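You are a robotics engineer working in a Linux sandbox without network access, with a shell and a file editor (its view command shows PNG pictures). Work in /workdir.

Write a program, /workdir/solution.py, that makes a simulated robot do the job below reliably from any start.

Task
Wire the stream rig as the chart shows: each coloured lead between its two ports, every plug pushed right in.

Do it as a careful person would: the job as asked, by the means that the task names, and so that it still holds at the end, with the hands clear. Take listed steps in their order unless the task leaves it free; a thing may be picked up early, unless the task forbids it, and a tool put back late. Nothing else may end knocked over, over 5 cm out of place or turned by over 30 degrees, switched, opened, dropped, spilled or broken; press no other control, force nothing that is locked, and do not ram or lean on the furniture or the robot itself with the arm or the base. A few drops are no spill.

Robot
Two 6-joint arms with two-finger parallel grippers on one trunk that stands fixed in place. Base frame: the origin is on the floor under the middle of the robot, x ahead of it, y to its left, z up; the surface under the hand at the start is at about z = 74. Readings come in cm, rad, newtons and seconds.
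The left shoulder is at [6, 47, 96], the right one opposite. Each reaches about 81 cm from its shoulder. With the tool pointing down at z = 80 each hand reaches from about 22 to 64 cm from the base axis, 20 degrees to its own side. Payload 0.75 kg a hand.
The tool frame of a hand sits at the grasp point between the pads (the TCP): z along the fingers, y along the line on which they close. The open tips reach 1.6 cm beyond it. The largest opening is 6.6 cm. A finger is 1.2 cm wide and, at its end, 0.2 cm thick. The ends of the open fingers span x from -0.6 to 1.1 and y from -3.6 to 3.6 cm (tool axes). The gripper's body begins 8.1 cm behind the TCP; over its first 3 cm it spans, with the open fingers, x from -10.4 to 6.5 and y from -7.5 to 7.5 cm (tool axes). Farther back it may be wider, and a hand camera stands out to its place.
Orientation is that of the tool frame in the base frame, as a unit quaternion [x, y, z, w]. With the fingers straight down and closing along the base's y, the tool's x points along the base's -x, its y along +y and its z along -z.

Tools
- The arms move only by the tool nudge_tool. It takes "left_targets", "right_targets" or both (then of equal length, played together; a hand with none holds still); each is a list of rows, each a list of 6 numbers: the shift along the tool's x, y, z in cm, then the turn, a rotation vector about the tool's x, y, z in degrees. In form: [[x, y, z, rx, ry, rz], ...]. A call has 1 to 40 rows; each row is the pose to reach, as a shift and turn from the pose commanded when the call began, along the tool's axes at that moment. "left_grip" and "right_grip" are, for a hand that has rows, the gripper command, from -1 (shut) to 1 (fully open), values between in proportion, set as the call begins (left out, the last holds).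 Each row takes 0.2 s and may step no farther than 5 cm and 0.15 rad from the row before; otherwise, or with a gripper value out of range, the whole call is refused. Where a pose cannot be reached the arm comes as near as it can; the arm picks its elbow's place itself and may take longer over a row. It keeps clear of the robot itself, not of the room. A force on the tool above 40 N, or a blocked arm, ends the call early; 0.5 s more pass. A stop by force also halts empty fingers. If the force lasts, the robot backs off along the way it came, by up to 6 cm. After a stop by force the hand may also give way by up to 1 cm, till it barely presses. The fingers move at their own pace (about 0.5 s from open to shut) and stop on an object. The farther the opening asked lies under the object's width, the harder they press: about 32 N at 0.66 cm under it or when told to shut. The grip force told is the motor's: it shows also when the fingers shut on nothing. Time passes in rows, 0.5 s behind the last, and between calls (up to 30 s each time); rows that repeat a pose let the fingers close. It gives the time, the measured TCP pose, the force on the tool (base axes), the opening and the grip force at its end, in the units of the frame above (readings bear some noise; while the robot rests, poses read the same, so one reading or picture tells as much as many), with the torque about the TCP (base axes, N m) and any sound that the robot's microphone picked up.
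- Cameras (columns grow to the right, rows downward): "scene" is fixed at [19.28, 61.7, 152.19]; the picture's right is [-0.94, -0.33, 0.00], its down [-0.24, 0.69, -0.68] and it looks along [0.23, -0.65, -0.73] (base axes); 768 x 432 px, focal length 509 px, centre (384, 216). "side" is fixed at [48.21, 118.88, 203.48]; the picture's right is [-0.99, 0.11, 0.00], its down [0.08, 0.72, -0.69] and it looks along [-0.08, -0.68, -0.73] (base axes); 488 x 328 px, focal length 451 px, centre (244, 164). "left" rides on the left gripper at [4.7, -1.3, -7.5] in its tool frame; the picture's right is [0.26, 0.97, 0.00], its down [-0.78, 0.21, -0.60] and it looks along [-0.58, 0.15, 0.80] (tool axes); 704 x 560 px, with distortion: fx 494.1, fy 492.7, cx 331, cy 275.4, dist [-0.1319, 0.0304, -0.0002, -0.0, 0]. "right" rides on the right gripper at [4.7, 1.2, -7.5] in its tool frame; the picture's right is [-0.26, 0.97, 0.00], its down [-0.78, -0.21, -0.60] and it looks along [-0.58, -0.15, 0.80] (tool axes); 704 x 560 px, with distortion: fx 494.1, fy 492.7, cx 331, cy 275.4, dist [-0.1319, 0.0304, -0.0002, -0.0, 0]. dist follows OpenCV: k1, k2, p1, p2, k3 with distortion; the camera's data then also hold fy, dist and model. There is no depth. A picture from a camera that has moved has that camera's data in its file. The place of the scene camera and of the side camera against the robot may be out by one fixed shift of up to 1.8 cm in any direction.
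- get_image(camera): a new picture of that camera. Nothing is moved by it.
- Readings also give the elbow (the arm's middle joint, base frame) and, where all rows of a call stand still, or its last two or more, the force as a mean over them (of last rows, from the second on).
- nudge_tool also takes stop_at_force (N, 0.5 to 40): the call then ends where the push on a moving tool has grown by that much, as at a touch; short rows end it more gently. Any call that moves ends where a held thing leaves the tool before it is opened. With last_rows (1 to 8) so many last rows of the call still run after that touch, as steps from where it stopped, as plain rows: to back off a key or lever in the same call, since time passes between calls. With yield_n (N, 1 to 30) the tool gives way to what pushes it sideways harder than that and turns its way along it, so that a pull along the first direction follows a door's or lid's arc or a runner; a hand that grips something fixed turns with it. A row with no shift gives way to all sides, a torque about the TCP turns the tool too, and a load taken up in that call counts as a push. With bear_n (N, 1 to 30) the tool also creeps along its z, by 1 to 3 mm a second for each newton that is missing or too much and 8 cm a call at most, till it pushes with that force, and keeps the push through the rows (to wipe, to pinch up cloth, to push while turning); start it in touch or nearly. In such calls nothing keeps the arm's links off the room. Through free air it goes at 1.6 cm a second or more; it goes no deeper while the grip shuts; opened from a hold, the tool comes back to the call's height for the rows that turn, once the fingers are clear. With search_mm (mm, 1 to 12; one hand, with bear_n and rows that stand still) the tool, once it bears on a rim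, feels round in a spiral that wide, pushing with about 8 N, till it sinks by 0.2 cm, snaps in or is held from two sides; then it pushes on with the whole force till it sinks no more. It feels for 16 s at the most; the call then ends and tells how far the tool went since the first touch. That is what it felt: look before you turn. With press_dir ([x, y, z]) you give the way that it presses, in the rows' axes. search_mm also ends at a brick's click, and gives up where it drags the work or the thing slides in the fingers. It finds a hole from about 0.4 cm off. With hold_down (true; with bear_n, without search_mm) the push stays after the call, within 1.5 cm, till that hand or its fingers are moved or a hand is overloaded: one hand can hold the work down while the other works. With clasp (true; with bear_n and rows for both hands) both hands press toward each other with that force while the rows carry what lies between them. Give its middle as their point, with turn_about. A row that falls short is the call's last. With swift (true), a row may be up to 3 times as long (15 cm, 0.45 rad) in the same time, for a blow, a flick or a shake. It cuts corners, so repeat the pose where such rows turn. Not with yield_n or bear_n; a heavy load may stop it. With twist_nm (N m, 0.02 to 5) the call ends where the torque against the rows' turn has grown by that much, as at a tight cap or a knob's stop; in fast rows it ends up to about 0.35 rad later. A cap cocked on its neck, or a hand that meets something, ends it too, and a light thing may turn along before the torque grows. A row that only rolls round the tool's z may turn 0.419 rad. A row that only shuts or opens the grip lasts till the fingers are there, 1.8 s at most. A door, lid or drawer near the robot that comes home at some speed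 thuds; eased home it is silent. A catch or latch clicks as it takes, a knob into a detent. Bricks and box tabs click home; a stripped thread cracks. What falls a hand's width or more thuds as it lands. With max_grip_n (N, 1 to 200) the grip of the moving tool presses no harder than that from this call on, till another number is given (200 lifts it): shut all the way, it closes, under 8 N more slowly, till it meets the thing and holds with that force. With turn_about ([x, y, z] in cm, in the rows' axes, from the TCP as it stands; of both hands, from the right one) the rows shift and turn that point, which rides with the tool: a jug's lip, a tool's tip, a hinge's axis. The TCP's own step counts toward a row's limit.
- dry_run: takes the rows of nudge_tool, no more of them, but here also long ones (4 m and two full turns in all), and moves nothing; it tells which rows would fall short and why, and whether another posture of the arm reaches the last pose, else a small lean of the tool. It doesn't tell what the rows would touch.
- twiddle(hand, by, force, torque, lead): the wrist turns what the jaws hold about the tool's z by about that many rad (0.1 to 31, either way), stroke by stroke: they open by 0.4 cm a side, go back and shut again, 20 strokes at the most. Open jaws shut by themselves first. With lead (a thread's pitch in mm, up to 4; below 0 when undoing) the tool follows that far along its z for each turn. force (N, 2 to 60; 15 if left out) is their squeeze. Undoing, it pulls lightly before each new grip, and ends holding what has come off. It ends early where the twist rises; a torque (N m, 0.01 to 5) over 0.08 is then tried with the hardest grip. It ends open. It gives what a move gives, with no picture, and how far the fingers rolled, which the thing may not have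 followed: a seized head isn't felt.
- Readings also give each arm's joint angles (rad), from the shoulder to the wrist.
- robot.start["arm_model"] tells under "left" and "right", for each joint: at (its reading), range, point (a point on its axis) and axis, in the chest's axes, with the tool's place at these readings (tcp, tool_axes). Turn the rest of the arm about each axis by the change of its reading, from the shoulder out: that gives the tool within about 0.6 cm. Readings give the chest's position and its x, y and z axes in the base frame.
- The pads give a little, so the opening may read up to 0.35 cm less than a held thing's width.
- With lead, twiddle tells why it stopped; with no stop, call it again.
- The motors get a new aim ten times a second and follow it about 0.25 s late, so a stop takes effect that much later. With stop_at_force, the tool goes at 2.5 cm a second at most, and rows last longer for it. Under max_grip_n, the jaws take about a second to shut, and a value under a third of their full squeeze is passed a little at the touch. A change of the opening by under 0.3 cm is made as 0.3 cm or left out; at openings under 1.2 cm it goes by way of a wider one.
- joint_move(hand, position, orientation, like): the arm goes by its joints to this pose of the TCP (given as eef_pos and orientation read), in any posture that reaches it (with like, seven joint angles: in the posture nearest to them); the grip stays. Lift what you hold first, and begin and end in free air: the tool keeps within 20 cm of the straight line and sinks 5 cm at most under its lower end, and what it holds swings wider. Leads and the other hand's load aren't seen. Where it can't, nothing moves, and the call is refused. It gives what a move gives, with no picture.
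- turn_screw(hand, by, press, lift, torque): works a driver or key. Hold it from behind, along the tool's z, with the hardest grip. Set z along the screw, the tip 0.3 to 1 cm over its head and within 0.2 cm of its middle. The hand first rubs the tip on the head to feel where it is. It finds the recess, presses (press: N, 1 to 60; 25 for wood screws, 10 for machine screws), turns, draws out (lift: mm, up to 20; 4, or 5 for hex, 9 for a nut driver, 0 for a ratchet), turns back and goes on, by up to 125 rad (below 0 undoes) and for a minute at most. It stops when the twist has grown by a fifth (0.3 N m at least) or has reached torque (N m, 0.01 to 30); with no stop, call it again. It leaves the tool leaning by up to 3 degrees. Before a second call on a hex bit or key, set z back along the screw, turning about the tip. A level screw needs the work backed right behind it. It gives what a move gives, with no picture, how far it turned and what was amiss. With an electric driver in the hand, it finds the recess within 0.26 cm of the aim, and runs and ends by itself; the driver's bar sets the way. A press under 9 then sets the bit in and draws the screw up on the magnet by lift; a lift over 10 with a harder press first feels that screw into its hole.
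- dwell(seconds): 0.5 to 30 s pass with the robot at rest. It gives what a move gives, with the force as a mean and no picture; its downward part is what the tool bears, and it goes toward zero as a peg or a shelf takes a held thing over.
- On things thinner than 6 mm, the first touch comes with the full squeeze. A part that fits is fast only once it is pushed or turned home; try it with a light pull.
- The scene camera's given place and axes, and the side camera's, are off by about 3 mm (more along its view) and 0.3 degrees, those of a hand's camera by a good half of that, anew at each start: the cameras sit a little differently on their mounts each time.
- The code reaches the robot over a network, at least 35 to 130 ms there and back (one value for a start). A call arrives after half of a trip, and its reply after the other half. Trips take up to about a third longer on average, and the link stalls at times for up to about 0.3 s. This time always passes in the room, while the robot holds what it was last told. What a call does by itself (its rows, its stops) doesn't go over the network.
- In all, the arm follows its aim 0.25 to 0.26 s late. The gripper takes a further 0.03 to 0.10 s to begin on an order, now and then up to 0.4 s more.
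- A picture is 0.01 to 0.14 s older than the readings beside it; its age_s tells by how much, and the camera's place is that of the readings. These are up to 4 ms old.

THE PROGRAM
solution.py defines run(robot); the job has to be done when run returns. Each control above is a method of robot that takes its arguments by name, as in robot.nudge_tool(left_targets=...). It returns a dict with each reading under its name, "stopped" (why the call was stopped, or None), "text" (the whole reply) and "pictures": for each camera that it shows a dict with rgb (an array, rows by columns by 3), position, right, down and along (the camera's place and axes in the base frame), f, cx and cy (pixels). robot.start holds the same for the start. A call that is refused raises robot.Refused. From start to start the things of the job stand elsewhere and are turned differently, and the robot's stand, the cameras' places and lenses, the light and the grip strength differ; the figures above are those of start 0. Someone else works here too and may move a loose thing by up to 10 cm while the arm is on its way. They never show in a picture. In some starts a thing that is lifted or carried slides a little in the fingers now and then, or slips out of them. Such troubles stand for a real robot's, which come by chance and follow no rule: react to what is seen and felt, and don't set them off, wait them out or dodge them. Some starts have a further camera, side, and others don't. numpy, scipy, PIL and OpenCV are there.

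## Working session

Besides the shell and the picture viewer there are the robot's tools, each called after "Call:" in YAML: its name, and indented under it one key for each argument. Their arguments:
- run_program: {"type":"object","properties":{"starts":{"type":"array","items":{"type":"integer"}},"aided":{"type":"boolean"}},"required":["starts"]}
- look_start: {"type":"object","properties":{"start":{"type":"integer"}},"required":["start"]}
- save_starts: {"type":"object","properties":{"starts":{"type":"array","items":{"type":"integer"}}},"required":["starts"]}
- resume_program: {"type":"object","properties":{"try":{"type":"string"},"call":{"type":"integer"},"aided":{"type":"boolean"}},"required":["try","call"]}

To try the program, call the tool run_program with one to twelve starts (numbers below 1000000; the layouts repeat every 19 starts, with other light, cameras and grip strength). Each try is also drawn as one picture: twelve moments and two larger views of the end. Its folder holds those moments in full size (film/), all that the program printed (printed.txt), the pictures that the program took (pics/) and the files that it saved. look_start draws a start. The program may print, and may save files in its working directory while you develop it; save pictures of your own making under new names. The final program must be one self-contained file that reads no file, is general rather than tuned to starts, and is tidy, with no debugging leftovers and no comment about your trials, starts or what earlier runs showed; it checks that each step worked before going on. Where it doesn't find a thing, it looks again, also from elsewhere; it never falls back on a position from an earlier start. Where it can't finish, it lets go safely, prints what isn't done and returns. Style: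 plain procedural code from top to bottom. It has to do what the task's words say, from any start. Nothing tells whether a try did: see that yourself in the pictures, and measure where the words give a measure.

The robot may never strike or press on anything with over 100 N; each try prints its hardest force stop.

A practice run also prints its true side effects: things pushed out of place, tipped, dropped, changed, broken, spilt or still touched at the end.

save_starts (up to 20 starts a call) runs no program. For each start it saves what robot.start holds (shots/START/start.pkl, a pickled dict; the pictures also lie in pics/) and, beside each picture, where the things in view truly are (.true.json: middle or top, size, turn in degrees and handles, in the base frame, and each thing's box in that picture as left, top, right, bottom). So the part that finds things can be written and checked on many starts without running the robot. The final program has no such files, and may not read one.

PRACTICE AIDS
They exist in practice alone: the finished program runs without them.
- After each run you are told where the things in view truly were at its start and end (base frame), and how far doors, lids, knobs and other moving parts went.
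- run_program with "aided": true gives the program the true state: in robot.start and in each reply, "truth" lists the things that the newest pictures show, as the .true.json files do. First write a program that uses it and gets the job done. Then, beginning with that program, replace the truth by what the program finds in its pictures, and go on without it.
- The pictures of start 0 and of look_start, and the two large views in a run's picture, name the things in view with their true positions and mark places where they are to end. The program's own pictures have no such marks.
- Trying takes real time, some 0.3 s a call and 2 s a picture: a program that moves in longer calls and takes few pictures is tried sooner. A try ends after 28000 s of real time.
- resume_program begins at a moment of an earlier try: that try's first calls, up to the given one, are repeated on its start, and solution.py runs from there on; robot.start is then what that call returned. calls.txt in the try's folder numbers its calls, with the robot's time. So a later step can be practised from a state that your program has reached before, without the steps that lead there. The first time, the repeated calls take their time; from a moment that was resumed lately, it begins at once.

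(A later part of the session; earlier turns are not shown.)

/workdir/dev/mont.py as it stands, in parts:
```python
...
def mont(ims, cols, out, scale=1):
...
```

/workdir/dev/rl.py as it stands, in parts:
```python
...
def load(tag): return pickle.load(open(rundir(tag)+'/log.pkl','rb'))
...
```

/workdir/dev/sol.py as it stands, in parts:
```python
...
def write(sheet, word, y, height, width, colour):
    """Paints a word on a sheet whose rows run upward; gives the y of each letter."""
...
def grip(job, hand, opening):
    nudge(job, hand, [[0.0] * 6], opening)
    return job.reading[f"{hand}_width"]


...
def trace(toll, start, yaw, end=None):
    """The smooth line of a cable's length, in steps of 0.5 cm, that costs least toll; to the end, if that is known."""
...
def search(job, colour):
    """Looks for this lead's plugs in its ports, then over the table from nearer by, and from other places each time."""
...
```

```bash
cd /workdir && cat runs/046_start103/pics/022_left.json; echo; cat dev/mont.py; cat > dev/fs.py <<'EOF'
"""Survey montage for runs of the final build: fs.py TAG first last [cols scale]"""
import sys,glob,json,re; sys.path.insert(0,'/workdir/dev')
import numpy as np, cv2
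from mont import mont
def pics(tag):
    d=sorted(glob.glob('/workdir/runs/*'+tag))[-1]; t={int(l.split()[0]):float(l.split()[1]) for l in open(d+'/calls.txt') if l[0].isdigit()}
    out=[]
    for f in glob.glob(d+'/pics/*.json'):
        m=re.search(r'(\d+)_(left|right)\.json',f)
        if m and int(m[1]): out.append((int(m[1]),m[2],f[:-5]+'.png',json.load(open(f)),t.get(int(m[1]),0)))
    return sorted(out,key=lambda e:e[0])
def surveys(P): return [(a,b) for a,b in zip(P,P[1:]) if a[1]=='left' and b[1]=='right' and b[0]==a[0]+1 and a[3]['position'][2]>118 and a[0]>5]
def top(a,b):
    L=cv2.rotate(cv2.imread(a[2]),cv2.ROTATE_90_CLOCKWISE); R=cv2.rotate(cv2.imread(b[2]),cv2.ROTATE_90_COUNTERCLOCKWISE)
    return L,R
if __name__=='__main__':
    P=pics(sys.argv[1]); S=surveys(P); print(len(S),[(k,a[0],int(a[4])) for k,(a,b) in enumerate(S)])
    L,R=top(*S[0]); cv2.imwrite('/workdir/view/a.png',np.hstack([L,R]))
EOF
cd dev && python3 fs.py 046_start103
```

```text
import sys, cv2, numpy as np
def mont(ims, cols, out, scale=1):
    h=max(i.shape[0] for i in ims); w=max(i.shape[1] for i in ims)
    rows=(len(ims)+cols-1)//cols
    M=np.zeros((rows*h,cols*w,3),np.uint8)
    for k,i in enumerate(ims):
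        if i.ndim==2: i=np.dstack([i]*3)
        M[k//cols*h:k//cols*h+i.shape[0],k%cols*w:k%cols*w+i.shape[1]]=i
    if scale!=1: M=cv2.resize(M,None,fx=scale,fy=scale,interpolation=cv2.INTER_AREA if scale<1 else cv2.INTER_CUBIC)
    cv2.imwrite(out,M)
if __name__=='__main__':
    out=sys.argv[1]; cols=int(sys.argv[2]); sc=float(sys.argv[3])
    mont([cv2.imread(f) for f in sys.argv[4:]],cols,out,sc)
99 [(0, 27, 45), (1, 53, 89), (2, 81, 132), (3, 116, 178), (4, 152, 224), (5, 184, 267), (6, 219, 329), (7, 243, 354), (8, 286, 417), (9, 316, 465), (10, 340, 513), (11, 352, 539), (12, 388, 619), (13, 403, 641), (14, 432, 689), (15, 455, 716), (16, 589, 899), (17, 609, 926), (18, 621, 943), (19, 656, 1002), (20, 680, 1048), (21, 713, 1113), (22, 721, 1131), (23, 755, 1198), (24, 779, 1237), (25, 815, 1284), (26, 848, 1343), (27, 866, 1374), (28, 900, 1416), (29, 915, 1453), (30, 920, 1457), (31, 925, 1463), (32, 956, 1520), (33, 999, 1602), (34, 1034, 1661), (35, 1061, 1698), (36, 1098, 1761), (37, 1137, 1834), (38, 1164, 1884), (39, 1185, 1915), (40, 1207, 1945), (41, 1219, 1965), (42, 1250, 2014), (43, 1284, 2055), (44, 1418, 2247), (45, 1449, 2296), (46, 1482, 2354), (47, 1511, 2398), (48, 1534, 2441), (49, 1576, 2519), (50, 1597, 2560), (51, 1617, 2590), (52, 1634, 2620), (53, 1656, 2657), (54, 1673, 2683), (55, 1690, 2710), (56, 1703, 2727), (57, 1716, 2744), (58, 1732, 2767), (59, 1744, 2783), (60, 1755, 2797), (61, 1770, 2818), (62, 1783, 2836), (63, 1795, 2853), (64, 1810, 2874), (65, 1824, 2894), (66, 1836, 2909), (67, 1851, 2930), (68, 1863, 2947), (69, 1874, 2963), (70, 1889, 2981), (71, 1902, 3002), (72, 1915, 3016), (73, 1930, 3036), (74, 1942, 3051), (75, 1975, 3097), (76, 2009, 3144), (77, 2020, 3156), (78, 2035, 3178), (79, 2046, 3192), (80, 2058, 3207), (81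, 2073, 3228), (82, 2084, 3241), (83, 2097, 3257), (84, 2112, 3278), (85, 2124, 3293), (86, 2137, 3310), (87, 2152, 3331), (88, 2166, 3347), (89, 2179, 3367), (90, 2194, 3387), (91, 2206, 3399), (92, 2217, 3413), (93, 2232, 3433), (94, 2244, 0), (95, 2256, 0), (96, 2272, 0), (97, 2286, 0), (98, 2299, 0)]cat: runs/046_start103/pics/022_left.json: No such file or directory
```

View /workdir/view/a.png

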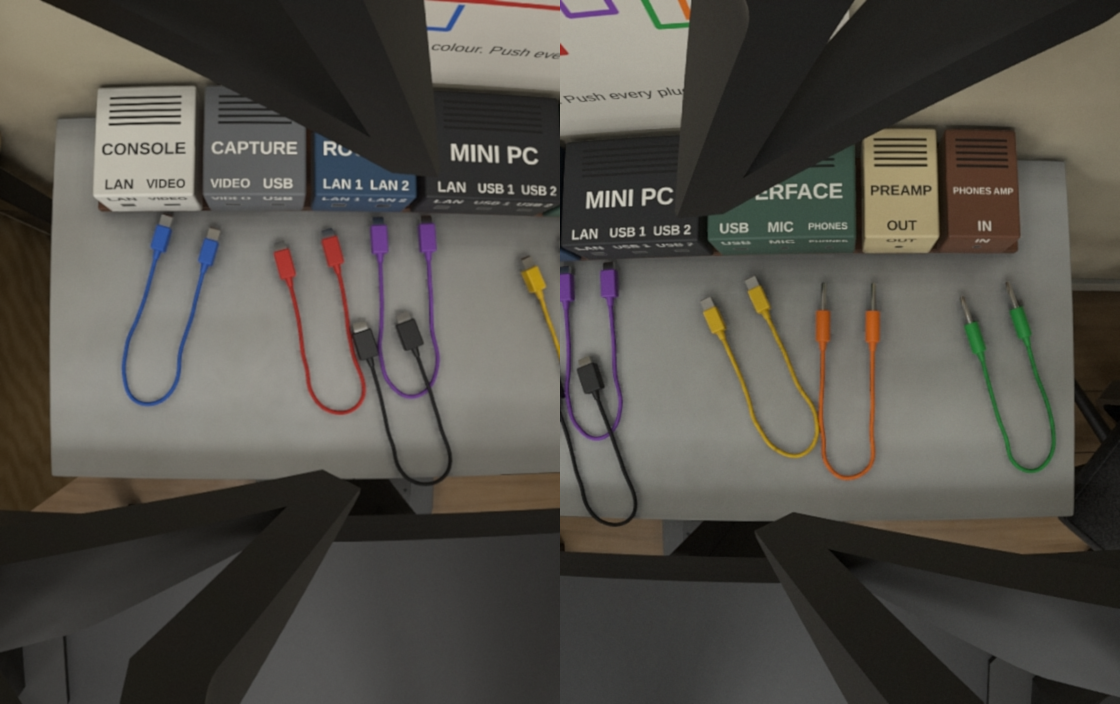

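```bash
cd /workdir/dev && python3 - <<'EOF'
import re
s=open('fs.py').read()
s=s[:s.index("if __name__")]+'''if __name__=='__main__':
    P=pics(sys.argv[1]); S=surveys(P); ims=[]
    for k in [int(a) for a in sys.argv[4:]]:
        a,b=S[k]; L,R=top(a,b); im=np.hstack([L[150:560,20:],R[190:600,:540]]); im=np.uint8(255*(im/255)**.75)
        cv2.putText(im,f"#{k} c{a[0]} {int(a[4])}s",(5,400),0,1,(0,255,255),2); ims.append(im)
    mont(ims,int(sys.argv[2]),'/workdir/view/a.png',float(sys.argv[3]))
'''
open('fs.py','w').write(s)
EOF
python3 fs.py 046_start103 3 0.5 $(seq 6 26)
```

```text
(no output)
```

View /workdir/view/a.png

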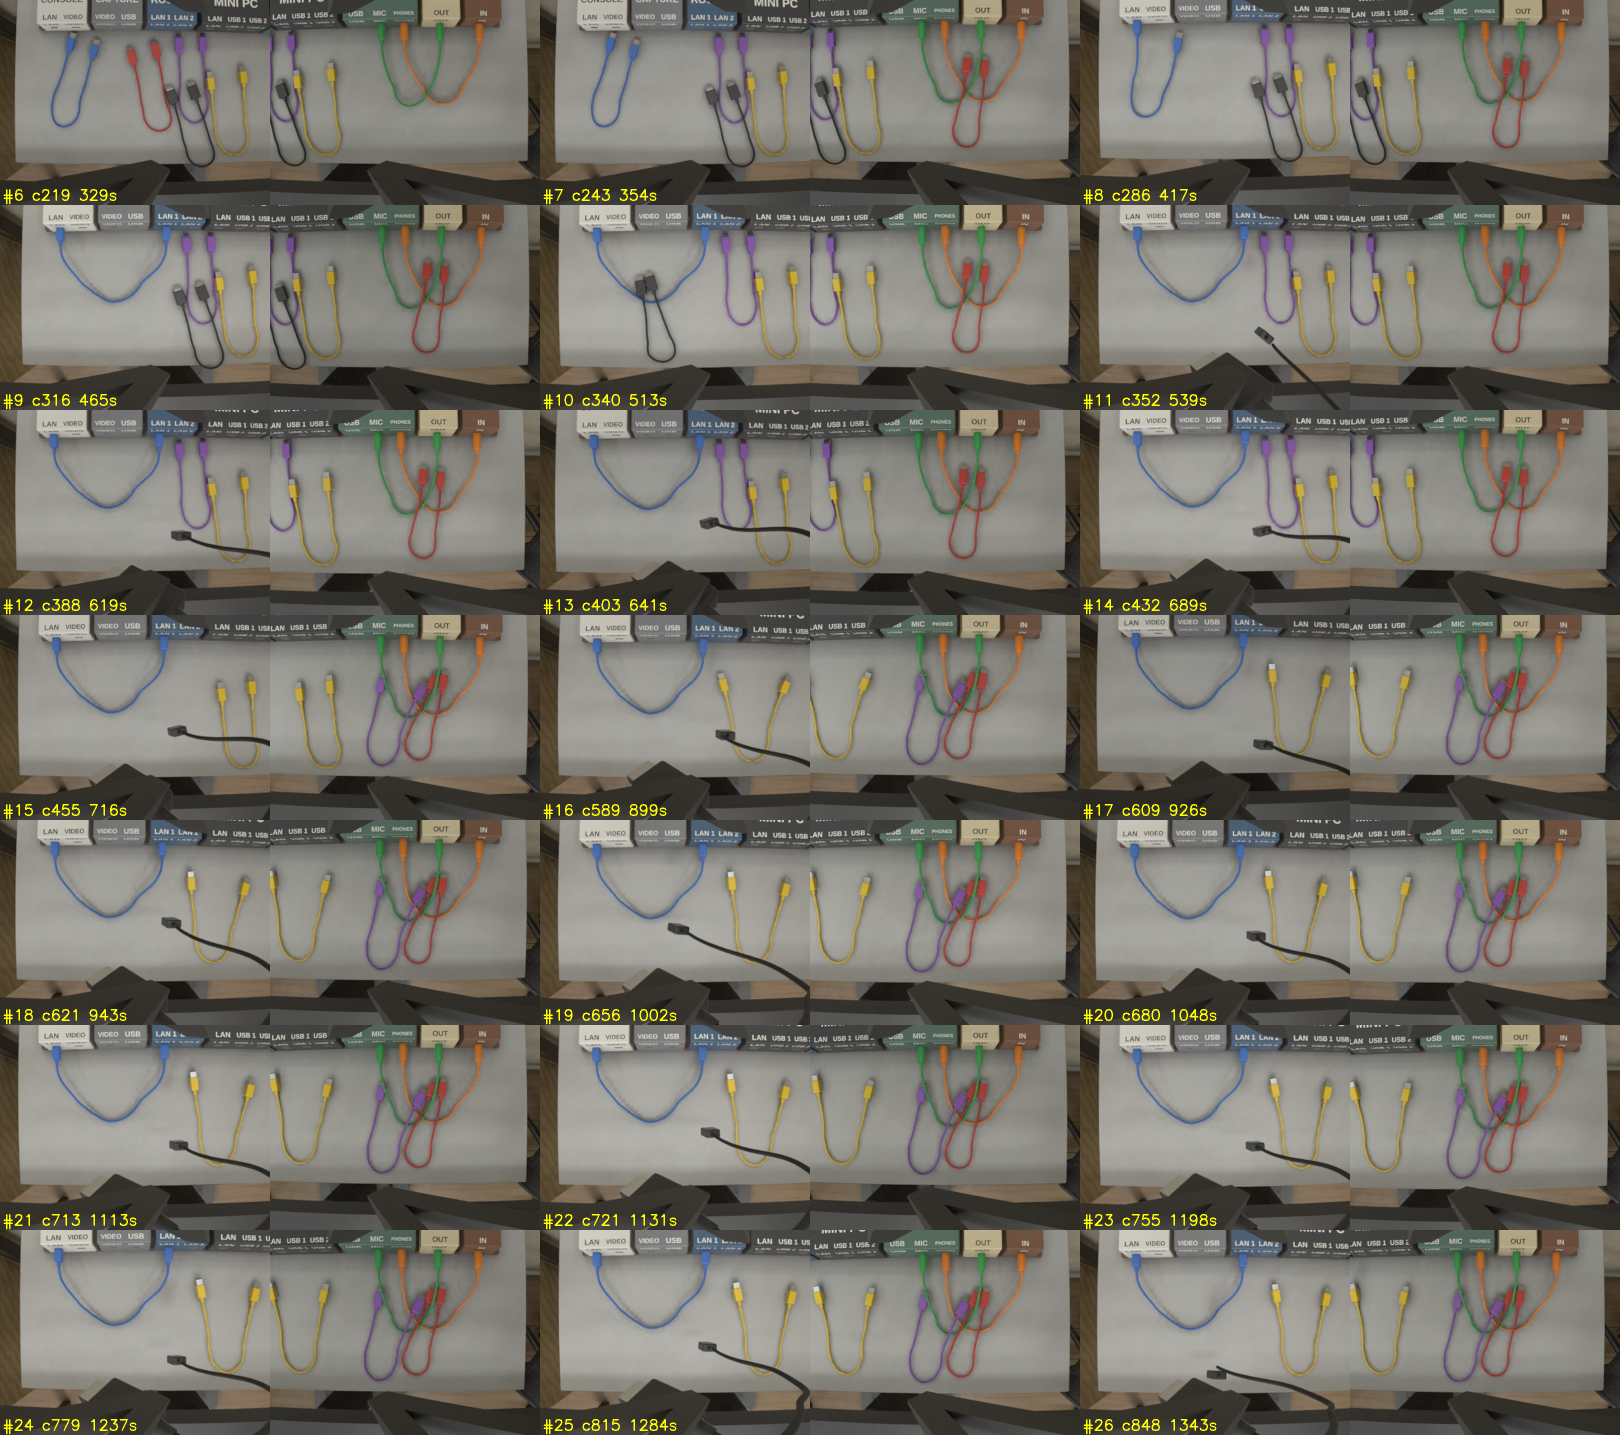

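```bash
cd /workdir/dev && cat > fp.py <<'EOF'
"""Pictures of a final-build run: fp.py TAG cols scale c0 c1"""
from fs import *
P=pics(sys.argv[1]); ims=[]; c=[int(a) for a in sys.argv[4:]]
for n,h,f,j,t in P:
    if (c[0]<=n<=c[1] if len(c)==2 else n in c):
        im=np.uint8(255*(cv2.imread(f)/255)**.65); cv2.putText(im,f"{n} {h} {int(t)}s",(5,25),0,.9,(0,255,255),2); ims.append(im); print(n,h,t,np.round(j['position'],1))
mont(ims,int(sys.argv[2]),'/workdir/view/a.png',float(sys.argv[3]))
EOF
python3 fp.py 046_start103 4 0.55 340 389; sed -n 326,352p ../runs/046_start103/calls.txt | tr '\n' ';'; ls ../runs/046_start103/film
```

```text
340 left 513.9 [ 36.   16.4 123.6]
341 right 515.0 [ 35.9 -22.7 124.3]
343 left 522.1 [29.2 17.2 88.7]
352 left 539.0 [ 35.3  16.9 124.2]
353 right 540.0 [ 35.9 -22.7 124.3]
355 left 542.2 [38.1 25.7 91.5]
357 left 549.5 [37.8 29.2 95. ]
359 left 550.1 [37.5 20.  91.5]
361 left 555.0 [37.9 23.2 94.7]
363 left 556.5 [ 27.4   8.  102.4]
366 right 559.8 [ 27.5 -14.6 102.4]
370 left 567.8 [ 28.   29.  102.3]
373 right 576.3 [ 27.6 -35.8 102.4]
388 left 619.5 [ 35.2  16.7 124.8]
389 right 620.5 [ 35.9 -23.  124.3]
326 485.4 s nudge_tool;327 485.5 s get_image;328 489.8 s nudge_tool;329 493.6 s nudge_tool;330 493.6 s get_image;331 498.4 s nudge_tool;332 502.3 s nudge_tool;333 505.7 s nudge_tool;334 506.7 s nudge_tool;335 507.9 s nudge_tool;336 508.7 s nudge_tool;337 509.5 s nudge_tool;338 511.7 s nudge_tool;339 512.7 s nudge_tool;340 513.9 s nudge_tool;341 515.0 s nudge_tool;342 518.5 s nudge_tool;343 522.1 s nudge_tool;344 522.2 s get_image;345 522.8 s get_image;346 528.9 s nudge_tool;347 532.6 s nudge_tool;348 533.7 s nudge_tool;349 534.7 s nudge_tool;350 535.5 s nudge_tool;351 537.6 s nudge_tool;352 539.0 s nudge_tool;00_0s.png
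01_75s.png
02_166s.png
03_331s.png
04_631s.png
05_862s.png
06_1185s.png
07_1627s.png
08_2221s.png
09_2598s.png
10_3037s.png
11_3437s.png
```

View /workdir/view/a.png

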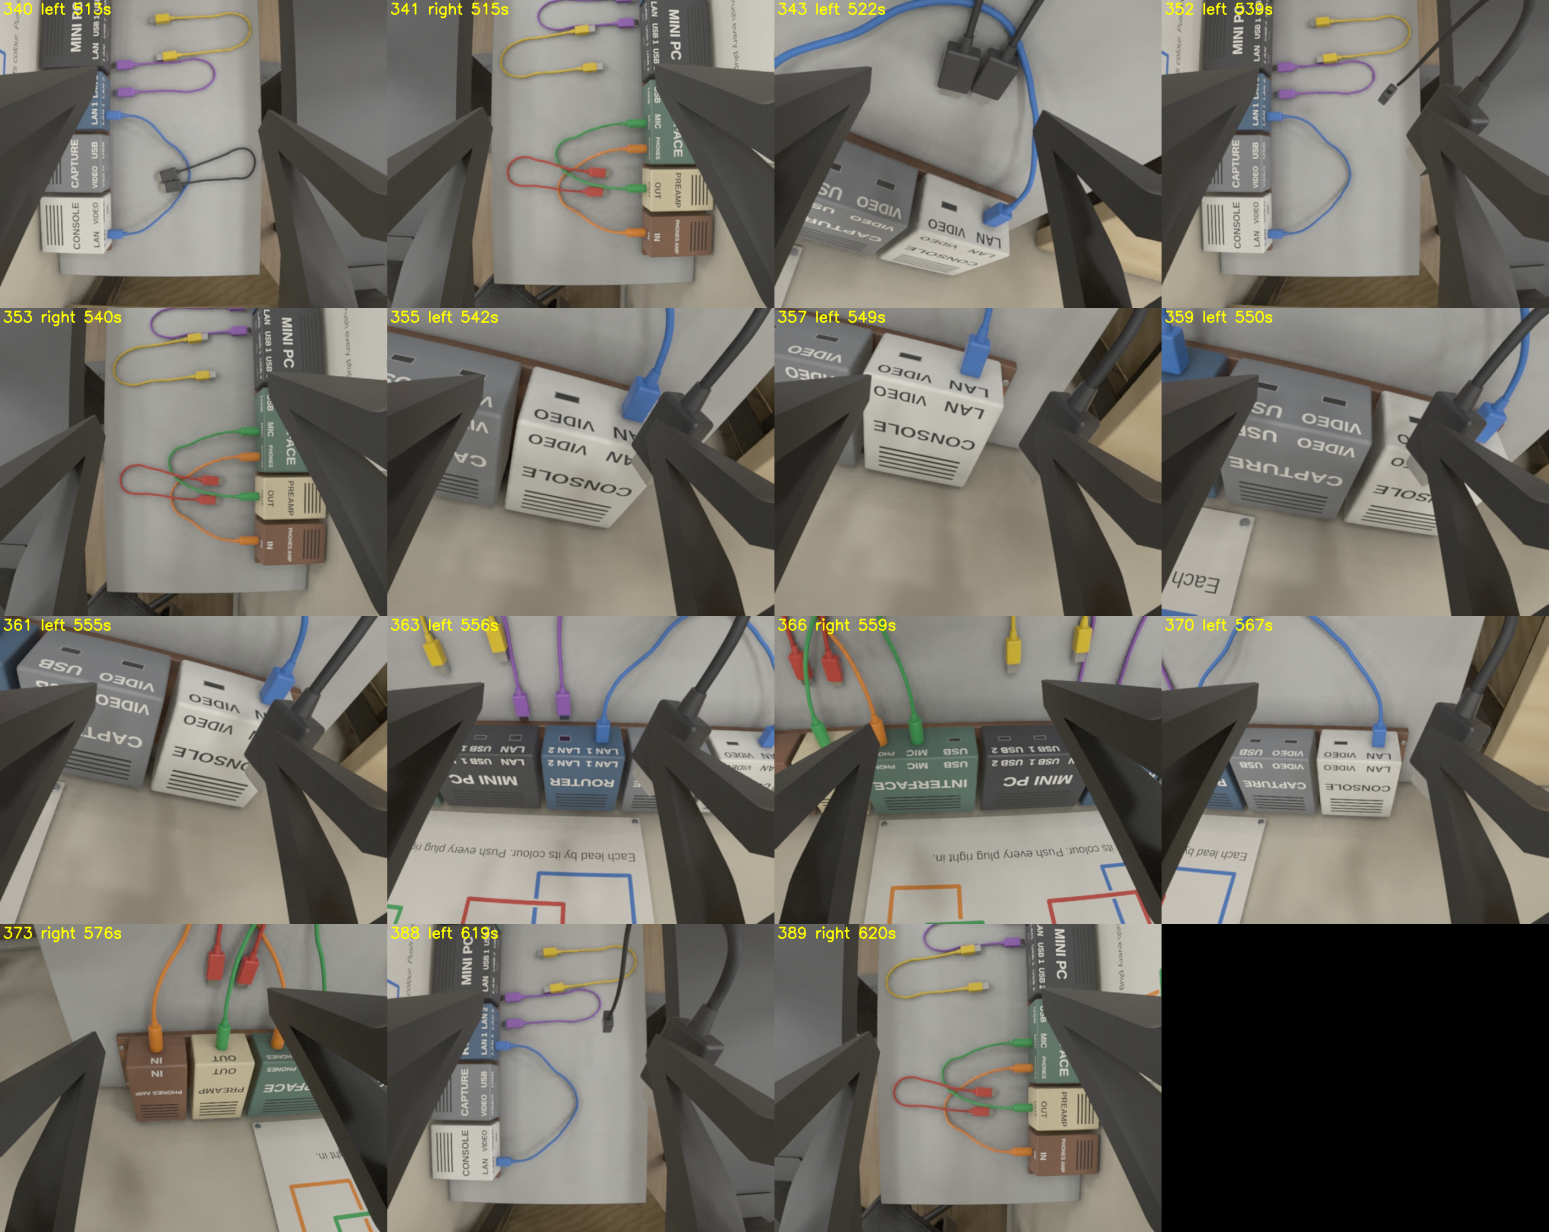

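```bash
cd /workdir/dev && python3 - <<'EOF'
from fs import *
print(len(surveys(pics('046_start108'))))
EOF
python3 fs.py 046_start108 3 0.5 $(seq 0 23)
```

```text
85
```

View /workdir/view/a.png

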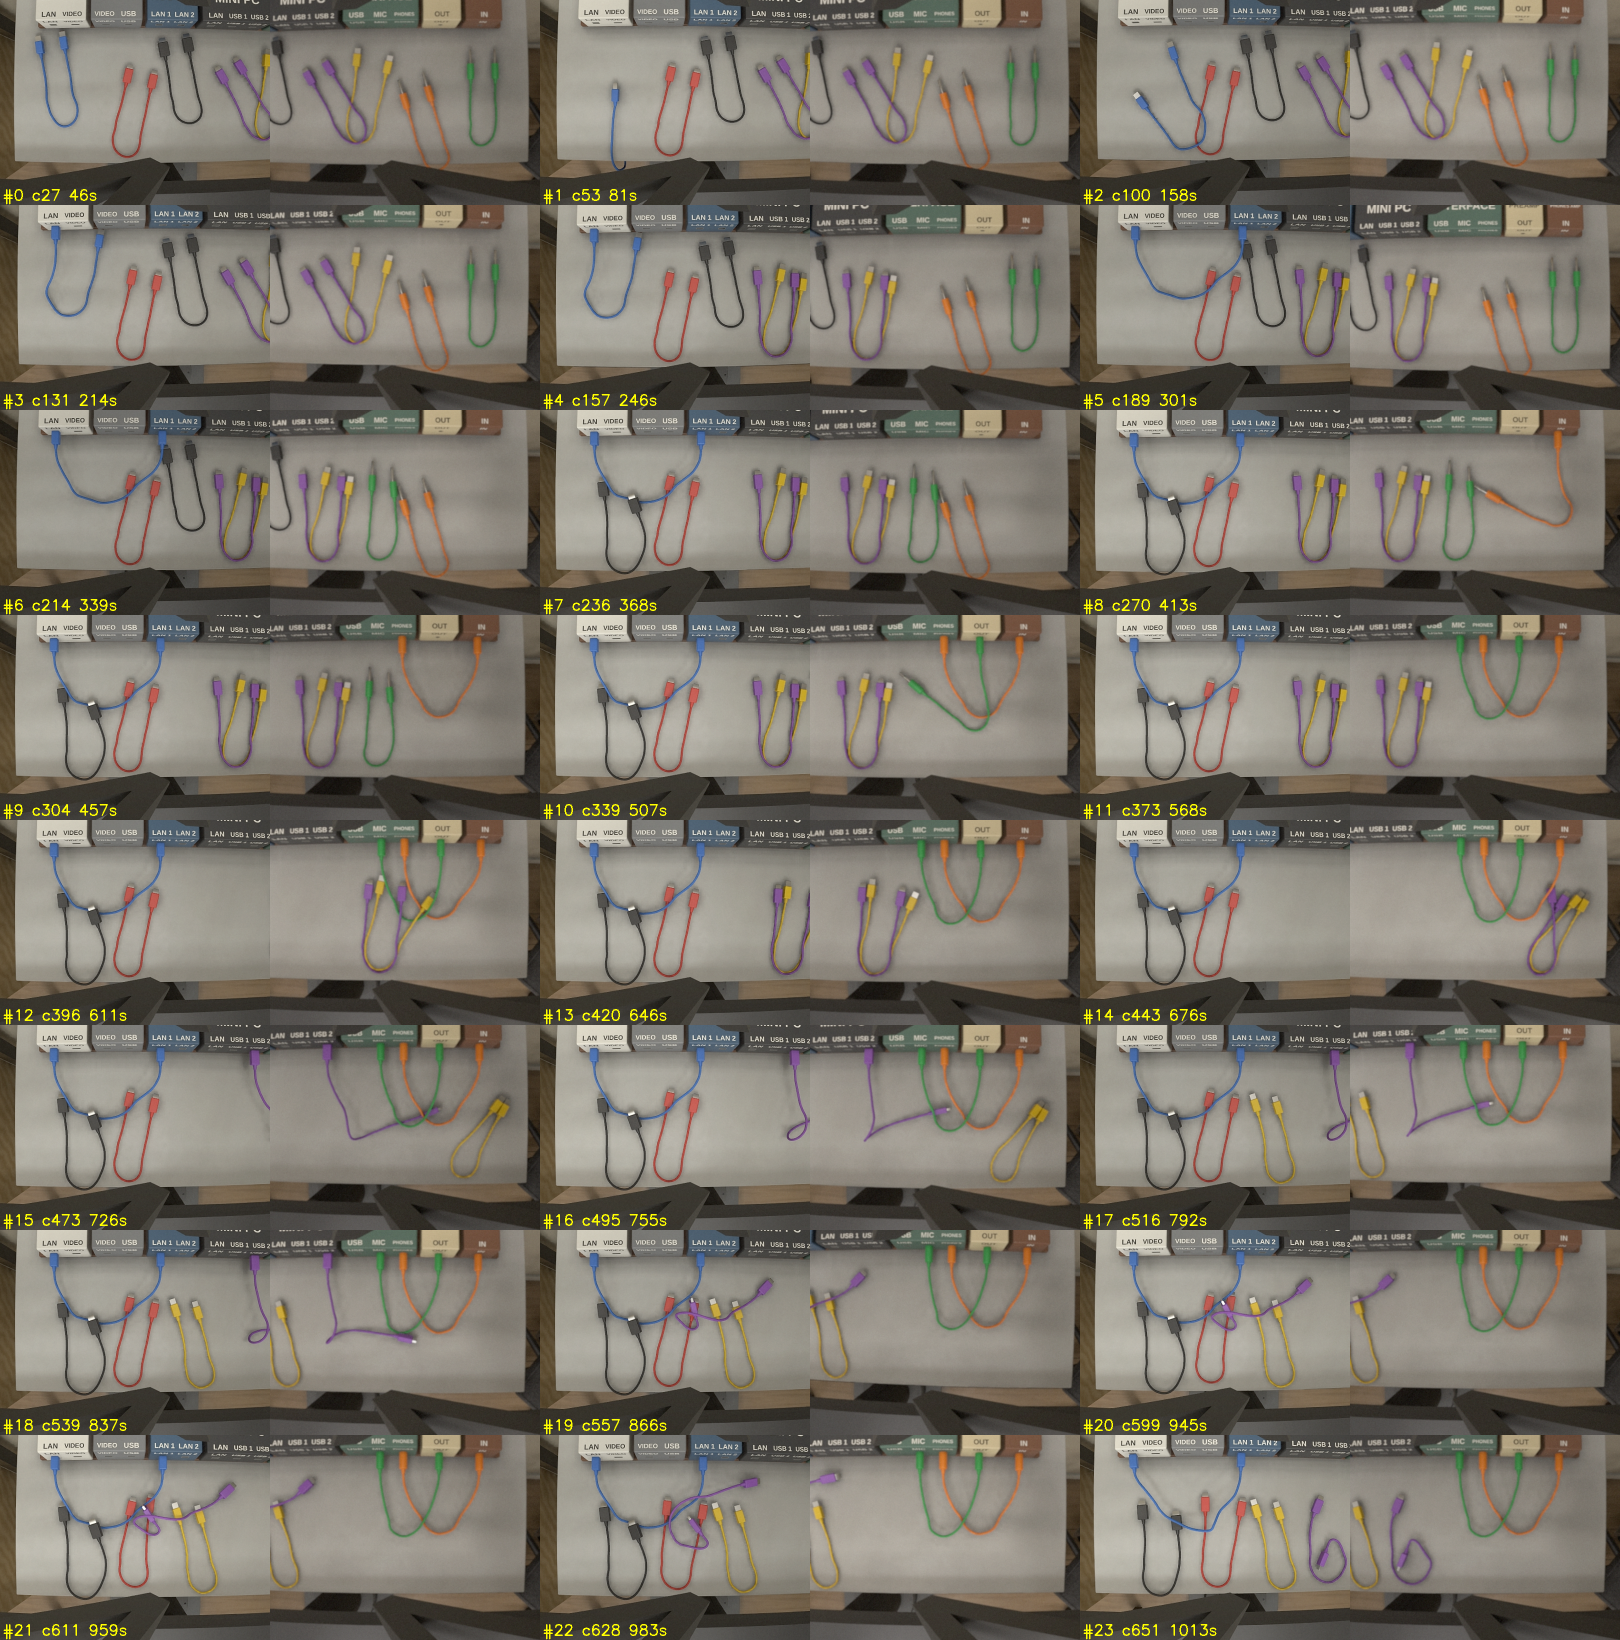

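```bash
cd /workdir/dev && python3 fs.py 046_start108 3 0.5 24 25 26 27 28 30 32 34 36 38 40 43 46 49 52 55 58 61 64 67 70 73 78 84
```

```text
(no output)
```

View /workdir/view/a.png

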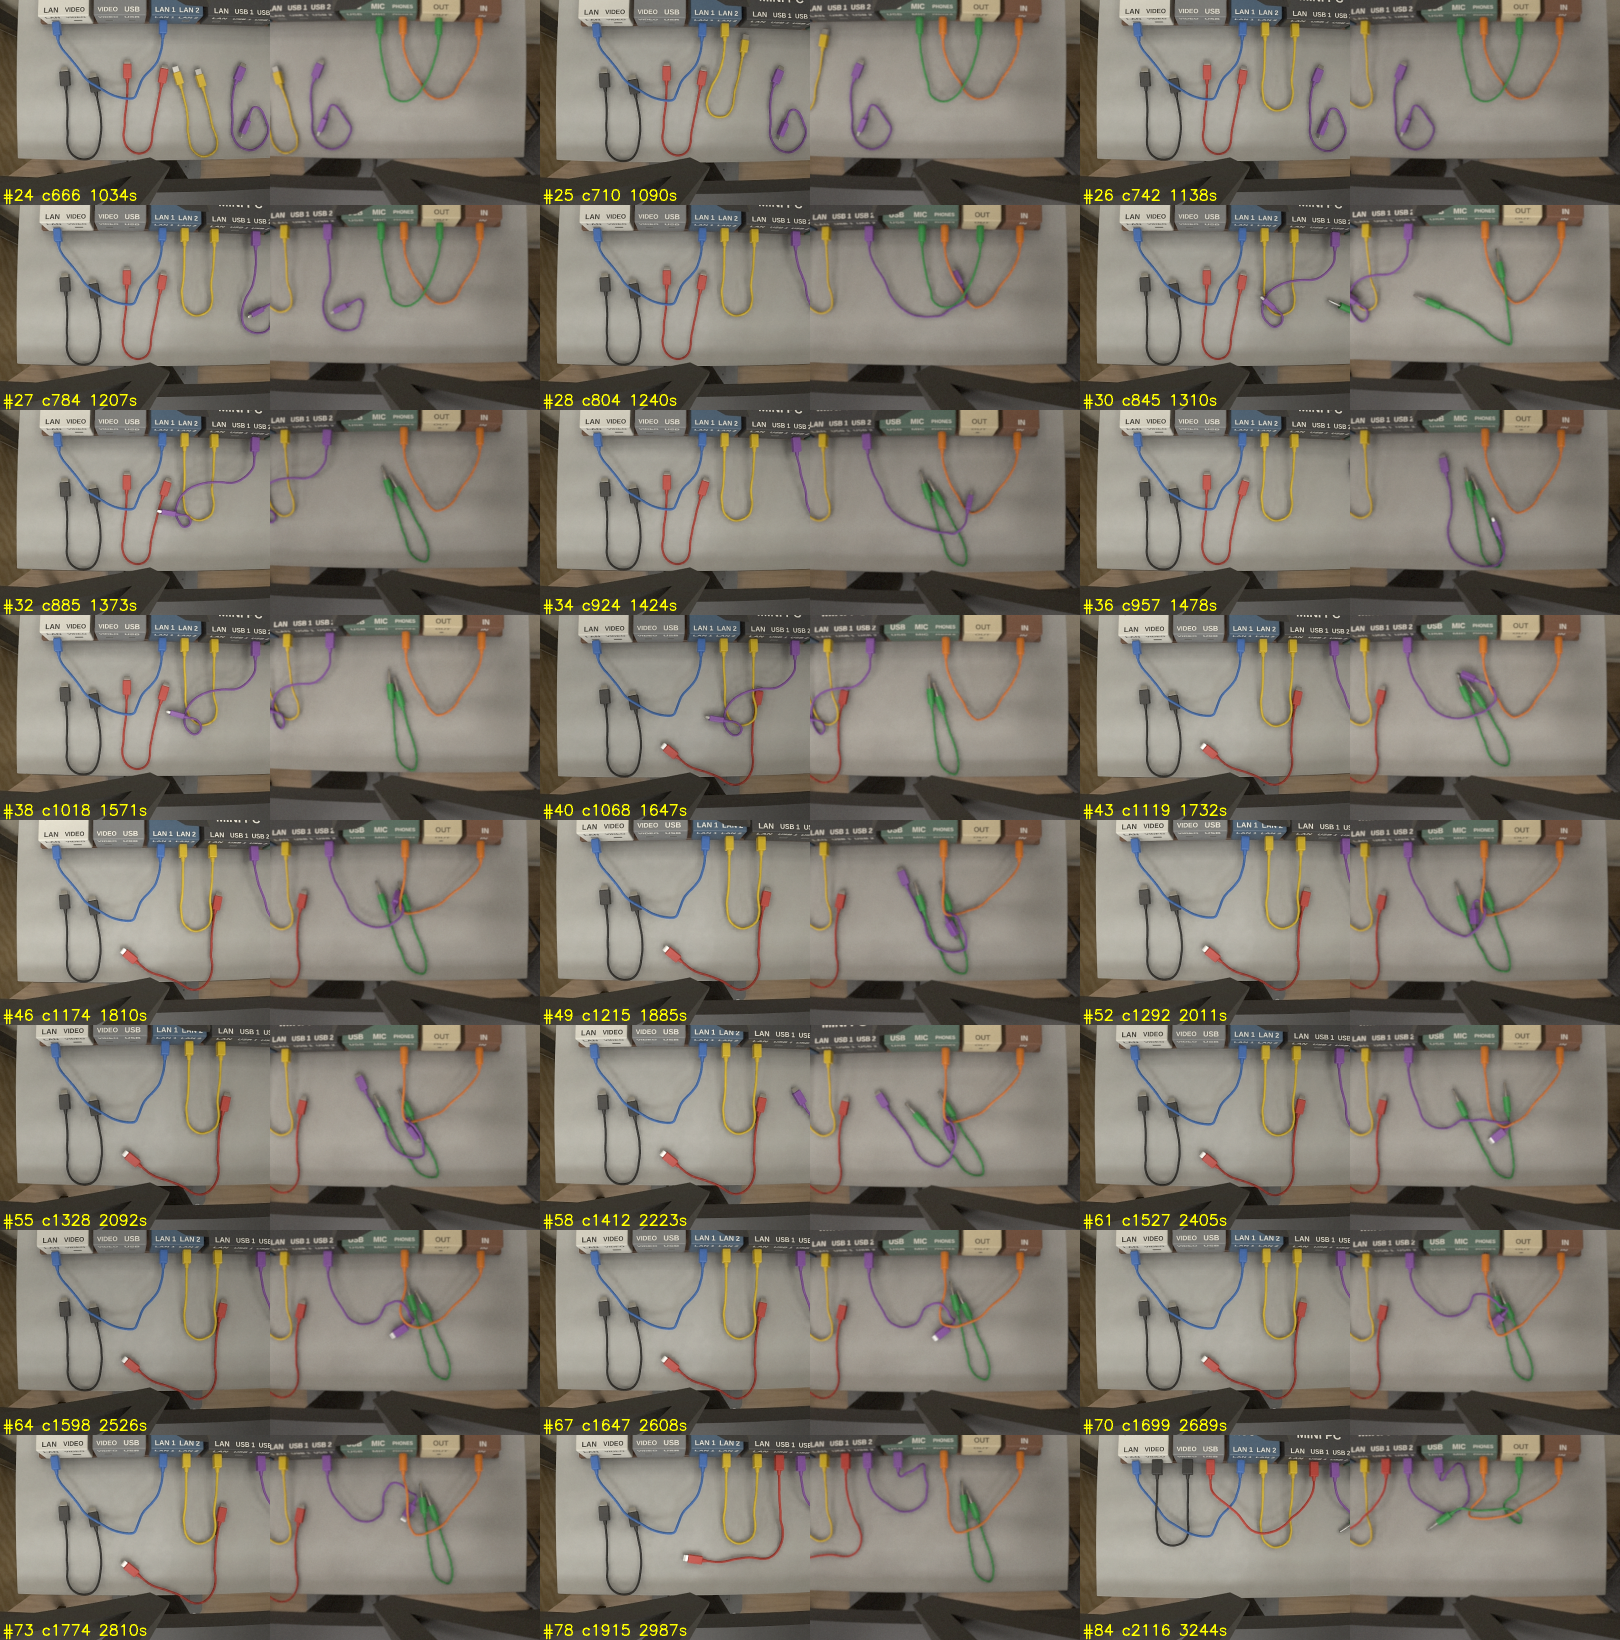

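```bash
cd /workdir/dev && ls ../runs | sed 's/_start.*//' | uniq -c | tail -14 | tr '\n' ' '; cat > pst.py <<'EOF'
import sys,glob,pickle,re,os; sys.path.insert(0,'/workdir/dev')
from sol import *
rows=[]; cr=[]
for d in sorted(glob.glob('/workdir/runs/0[34]*')):
    if not os.path.exists(d+'/tables.pkl'): continue
    try: T=pickle.load(open(d+'/tables.pkl','rb'))
    except Exception as e: continue
    if not T or 'lines' not in T[0]: continue
    txt=open(d+'/trace.txt').read()
    for blk in re.split(r'(?=   plan #)',txt)[1:]:
        k=int(re.match(r'   plan #(\d+)',blk)[1]); m=re.search(r'carry (\w+) ',blk); p=re.search(r'pinch (\w+) \[([^\]]*)\]',blk)
        t=T[k]
        for n,(c,line) in enumerate(t['lines'].items()):
            pl=t['plugs'][2*n:2*n+2]
            if any('lost' in q for q in pl): continue
            h=np.unwrap(np.arctan2(*np.diff(line[::4],axis=0).T[::-1])); tot=h[-1]-h[0]
            if tot<1.0: cr.append((d[14:],k,c,round(tot,1),sum(q['port'] in t['gaps'] for q in pl),re.findall(r'== \d+s (.*)',blk)[:1]))
        if not(m and p) or k+1>=len(T) or m[1] not in t['lines']: continue
        c=m[1]; pos=np.array(p[2].split(),float)[:2]; line=t['lines'][c]; j=np.linalg.norm(line-pos,axis=1).argmin()
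        oth=[(np.linalg.norm(l[:,None]-line[j-3:j+4],axis=2).min(),o) for o,l in t['lines'].items() if o!=c]
        dist,o=min(oth); bad='not pinched' in blk
        nx=T[k+1]['lines']; mv=np.linalg.norm(nx[o].mean(0)-t['lines'][o].mean(0)) if o in nx else -1
        w=re.findall(r'take_cable/grip.* w ([\d.]+)',blk)
        rows.append((dist,bad,mv,j-len(line)//2,d[14:],k,c,o,w[:1]))
print(len(rows))
for lo,hi in ((0,.3),(.3,.6),(.6,.9),(.9,1.2),(1.2,1.6),(1.6,2.2),(2.2,99)):
    r=[x for x in rows if lo<=x[0]<hi]; print(lo,hi,len(r),'bad',sum(x[1] for x in r),'other moved',sum(x[2]>3 and not x[1] for x in r))
for x in sorted(rows):
    if x[0]<1.2 and x[4]>='036': print(f"{x[0]:.2f}",x[1],f"{x[2]:.1f}",*x[3:])
print(len(cr))
pickle.dump(cr,open('/tmp/cr.pkl','wb'))
EOF
python3 pst.py
```

```text
      1 033       4 034       4 035       8 036       4 037       1 038       1 039       2 040       1 041       1 042       4 043      12 044      12 045      12 046 455
0 0.3 16 bad 2 other moved 13
0.3 0.6 12 bad 1 other moved 8
0.6 0.9 10 bad 1 other moved 4
0.9 1.2 8 bad 2 other moved 1
1.2 1.6 6 bad 1 other moved 0
1.6 2.2 12 bad 1 other moved 0
2.2 99 391 bad 28 other moved 3
0.03 False 28.2 -5 044_start81 9 black purple ['0.35']
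0.03 False 29.0 -6 044_start42 0 blue red ['0.36']
0.04 False 7.6 13 043_start26 10 yellow orange ['0.31']
0.06 False 0.2 0 036_start59 16 black blue ['0.32']
0.06 False 29.7 -6 044_start39 10 black purple ['0.38']
0.06 False 37.1 12 045_start70 17 yellow purple ['0.36']
0.07 False 33.5 -5 045_start78 15 black blue ['0.38']
0.08 False 8.3 -2 045_start70 3 purple yellow ['0.34']
0.09 False 6.8 -1 044_start51 0 purple yellow ['0.34']
0.11 False 12.3 -5 044_start81 10 black purple ['0.37']
0.15 False 5.6 4 044_start42 4 red blue ['0.32']
0.15 False 13.1 1 044_start81 11 black purple ['0.37']
0.25 False 39.8 11 045_start70 16 yellow purple ['0.34']
0.28 False 13.8 -2 045_start78 20 blue black ['0.38']
0.31 False 13.0 1 044_start81 12 black purple ['0.37']
0.36 False 16.2 1 045_start78 18 blue black ['0.35']
0.36 False 3.8 -5 043_start67 17 black purple ['0.47']
0.37 False 0.2 -2 044_start39 15 black red ['0.34']
0.47 False 19.2 2 044_start39 14 purple black ['0.36']
0.52 False 30.7 -1 045_start78 16 black blue ['0.35']
0.53 False 10.5 -3 045_start70 8 yellow purple ['0.36']
0.53 False 0.3 1 044_start56 0 black red ['0.35']
0.54 False 40.3 11 045_start70 13 yellow purple ['0.56']
0.59 False 10.8 1 045_start91 0 black red ['0.61']
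0.61 False 33.7 -6 045_start91 9 black red ['0.34']
0.64 False 0.1 -3 043_start16 9 blue red ['0.31']
0.69 False 0.4 7 045_start78 2 yellow purple ['0.28']
0.70 False 30.5 12 045_start70 14 purple yellow ['0.56']
0.79 False 0.2 2 045_start33 12 orange green ['0.28']
0.79 False 3.1 -9 036_start67 42 black yellow ['0.29']
0.85 False 10.0 -6 045_start70 15 yellow purple ['0.5']
0.88 False 1.4 1 043_start1 2 red blue ['0.33']
0.90 True 0.3 4 044_start39 13 purple black ['0.0']
0.93 False 1.4 7 036_start59 2 yellow purple ['0.25']
0.93 False 0.1 -1 036_start57 7 purple black ['0.28']
1.06 False 0.1 -1 045_start76 10 black purple ['0.3']
1.13 True 0.4 -2 043_start67 3 purple red ['0.0']
1.14 False 1.0 1 044_start42 7 red blue ['0.33']
1.19 False 22.5 -9 044_start51 14 purple yellow ['0.4']
364
```

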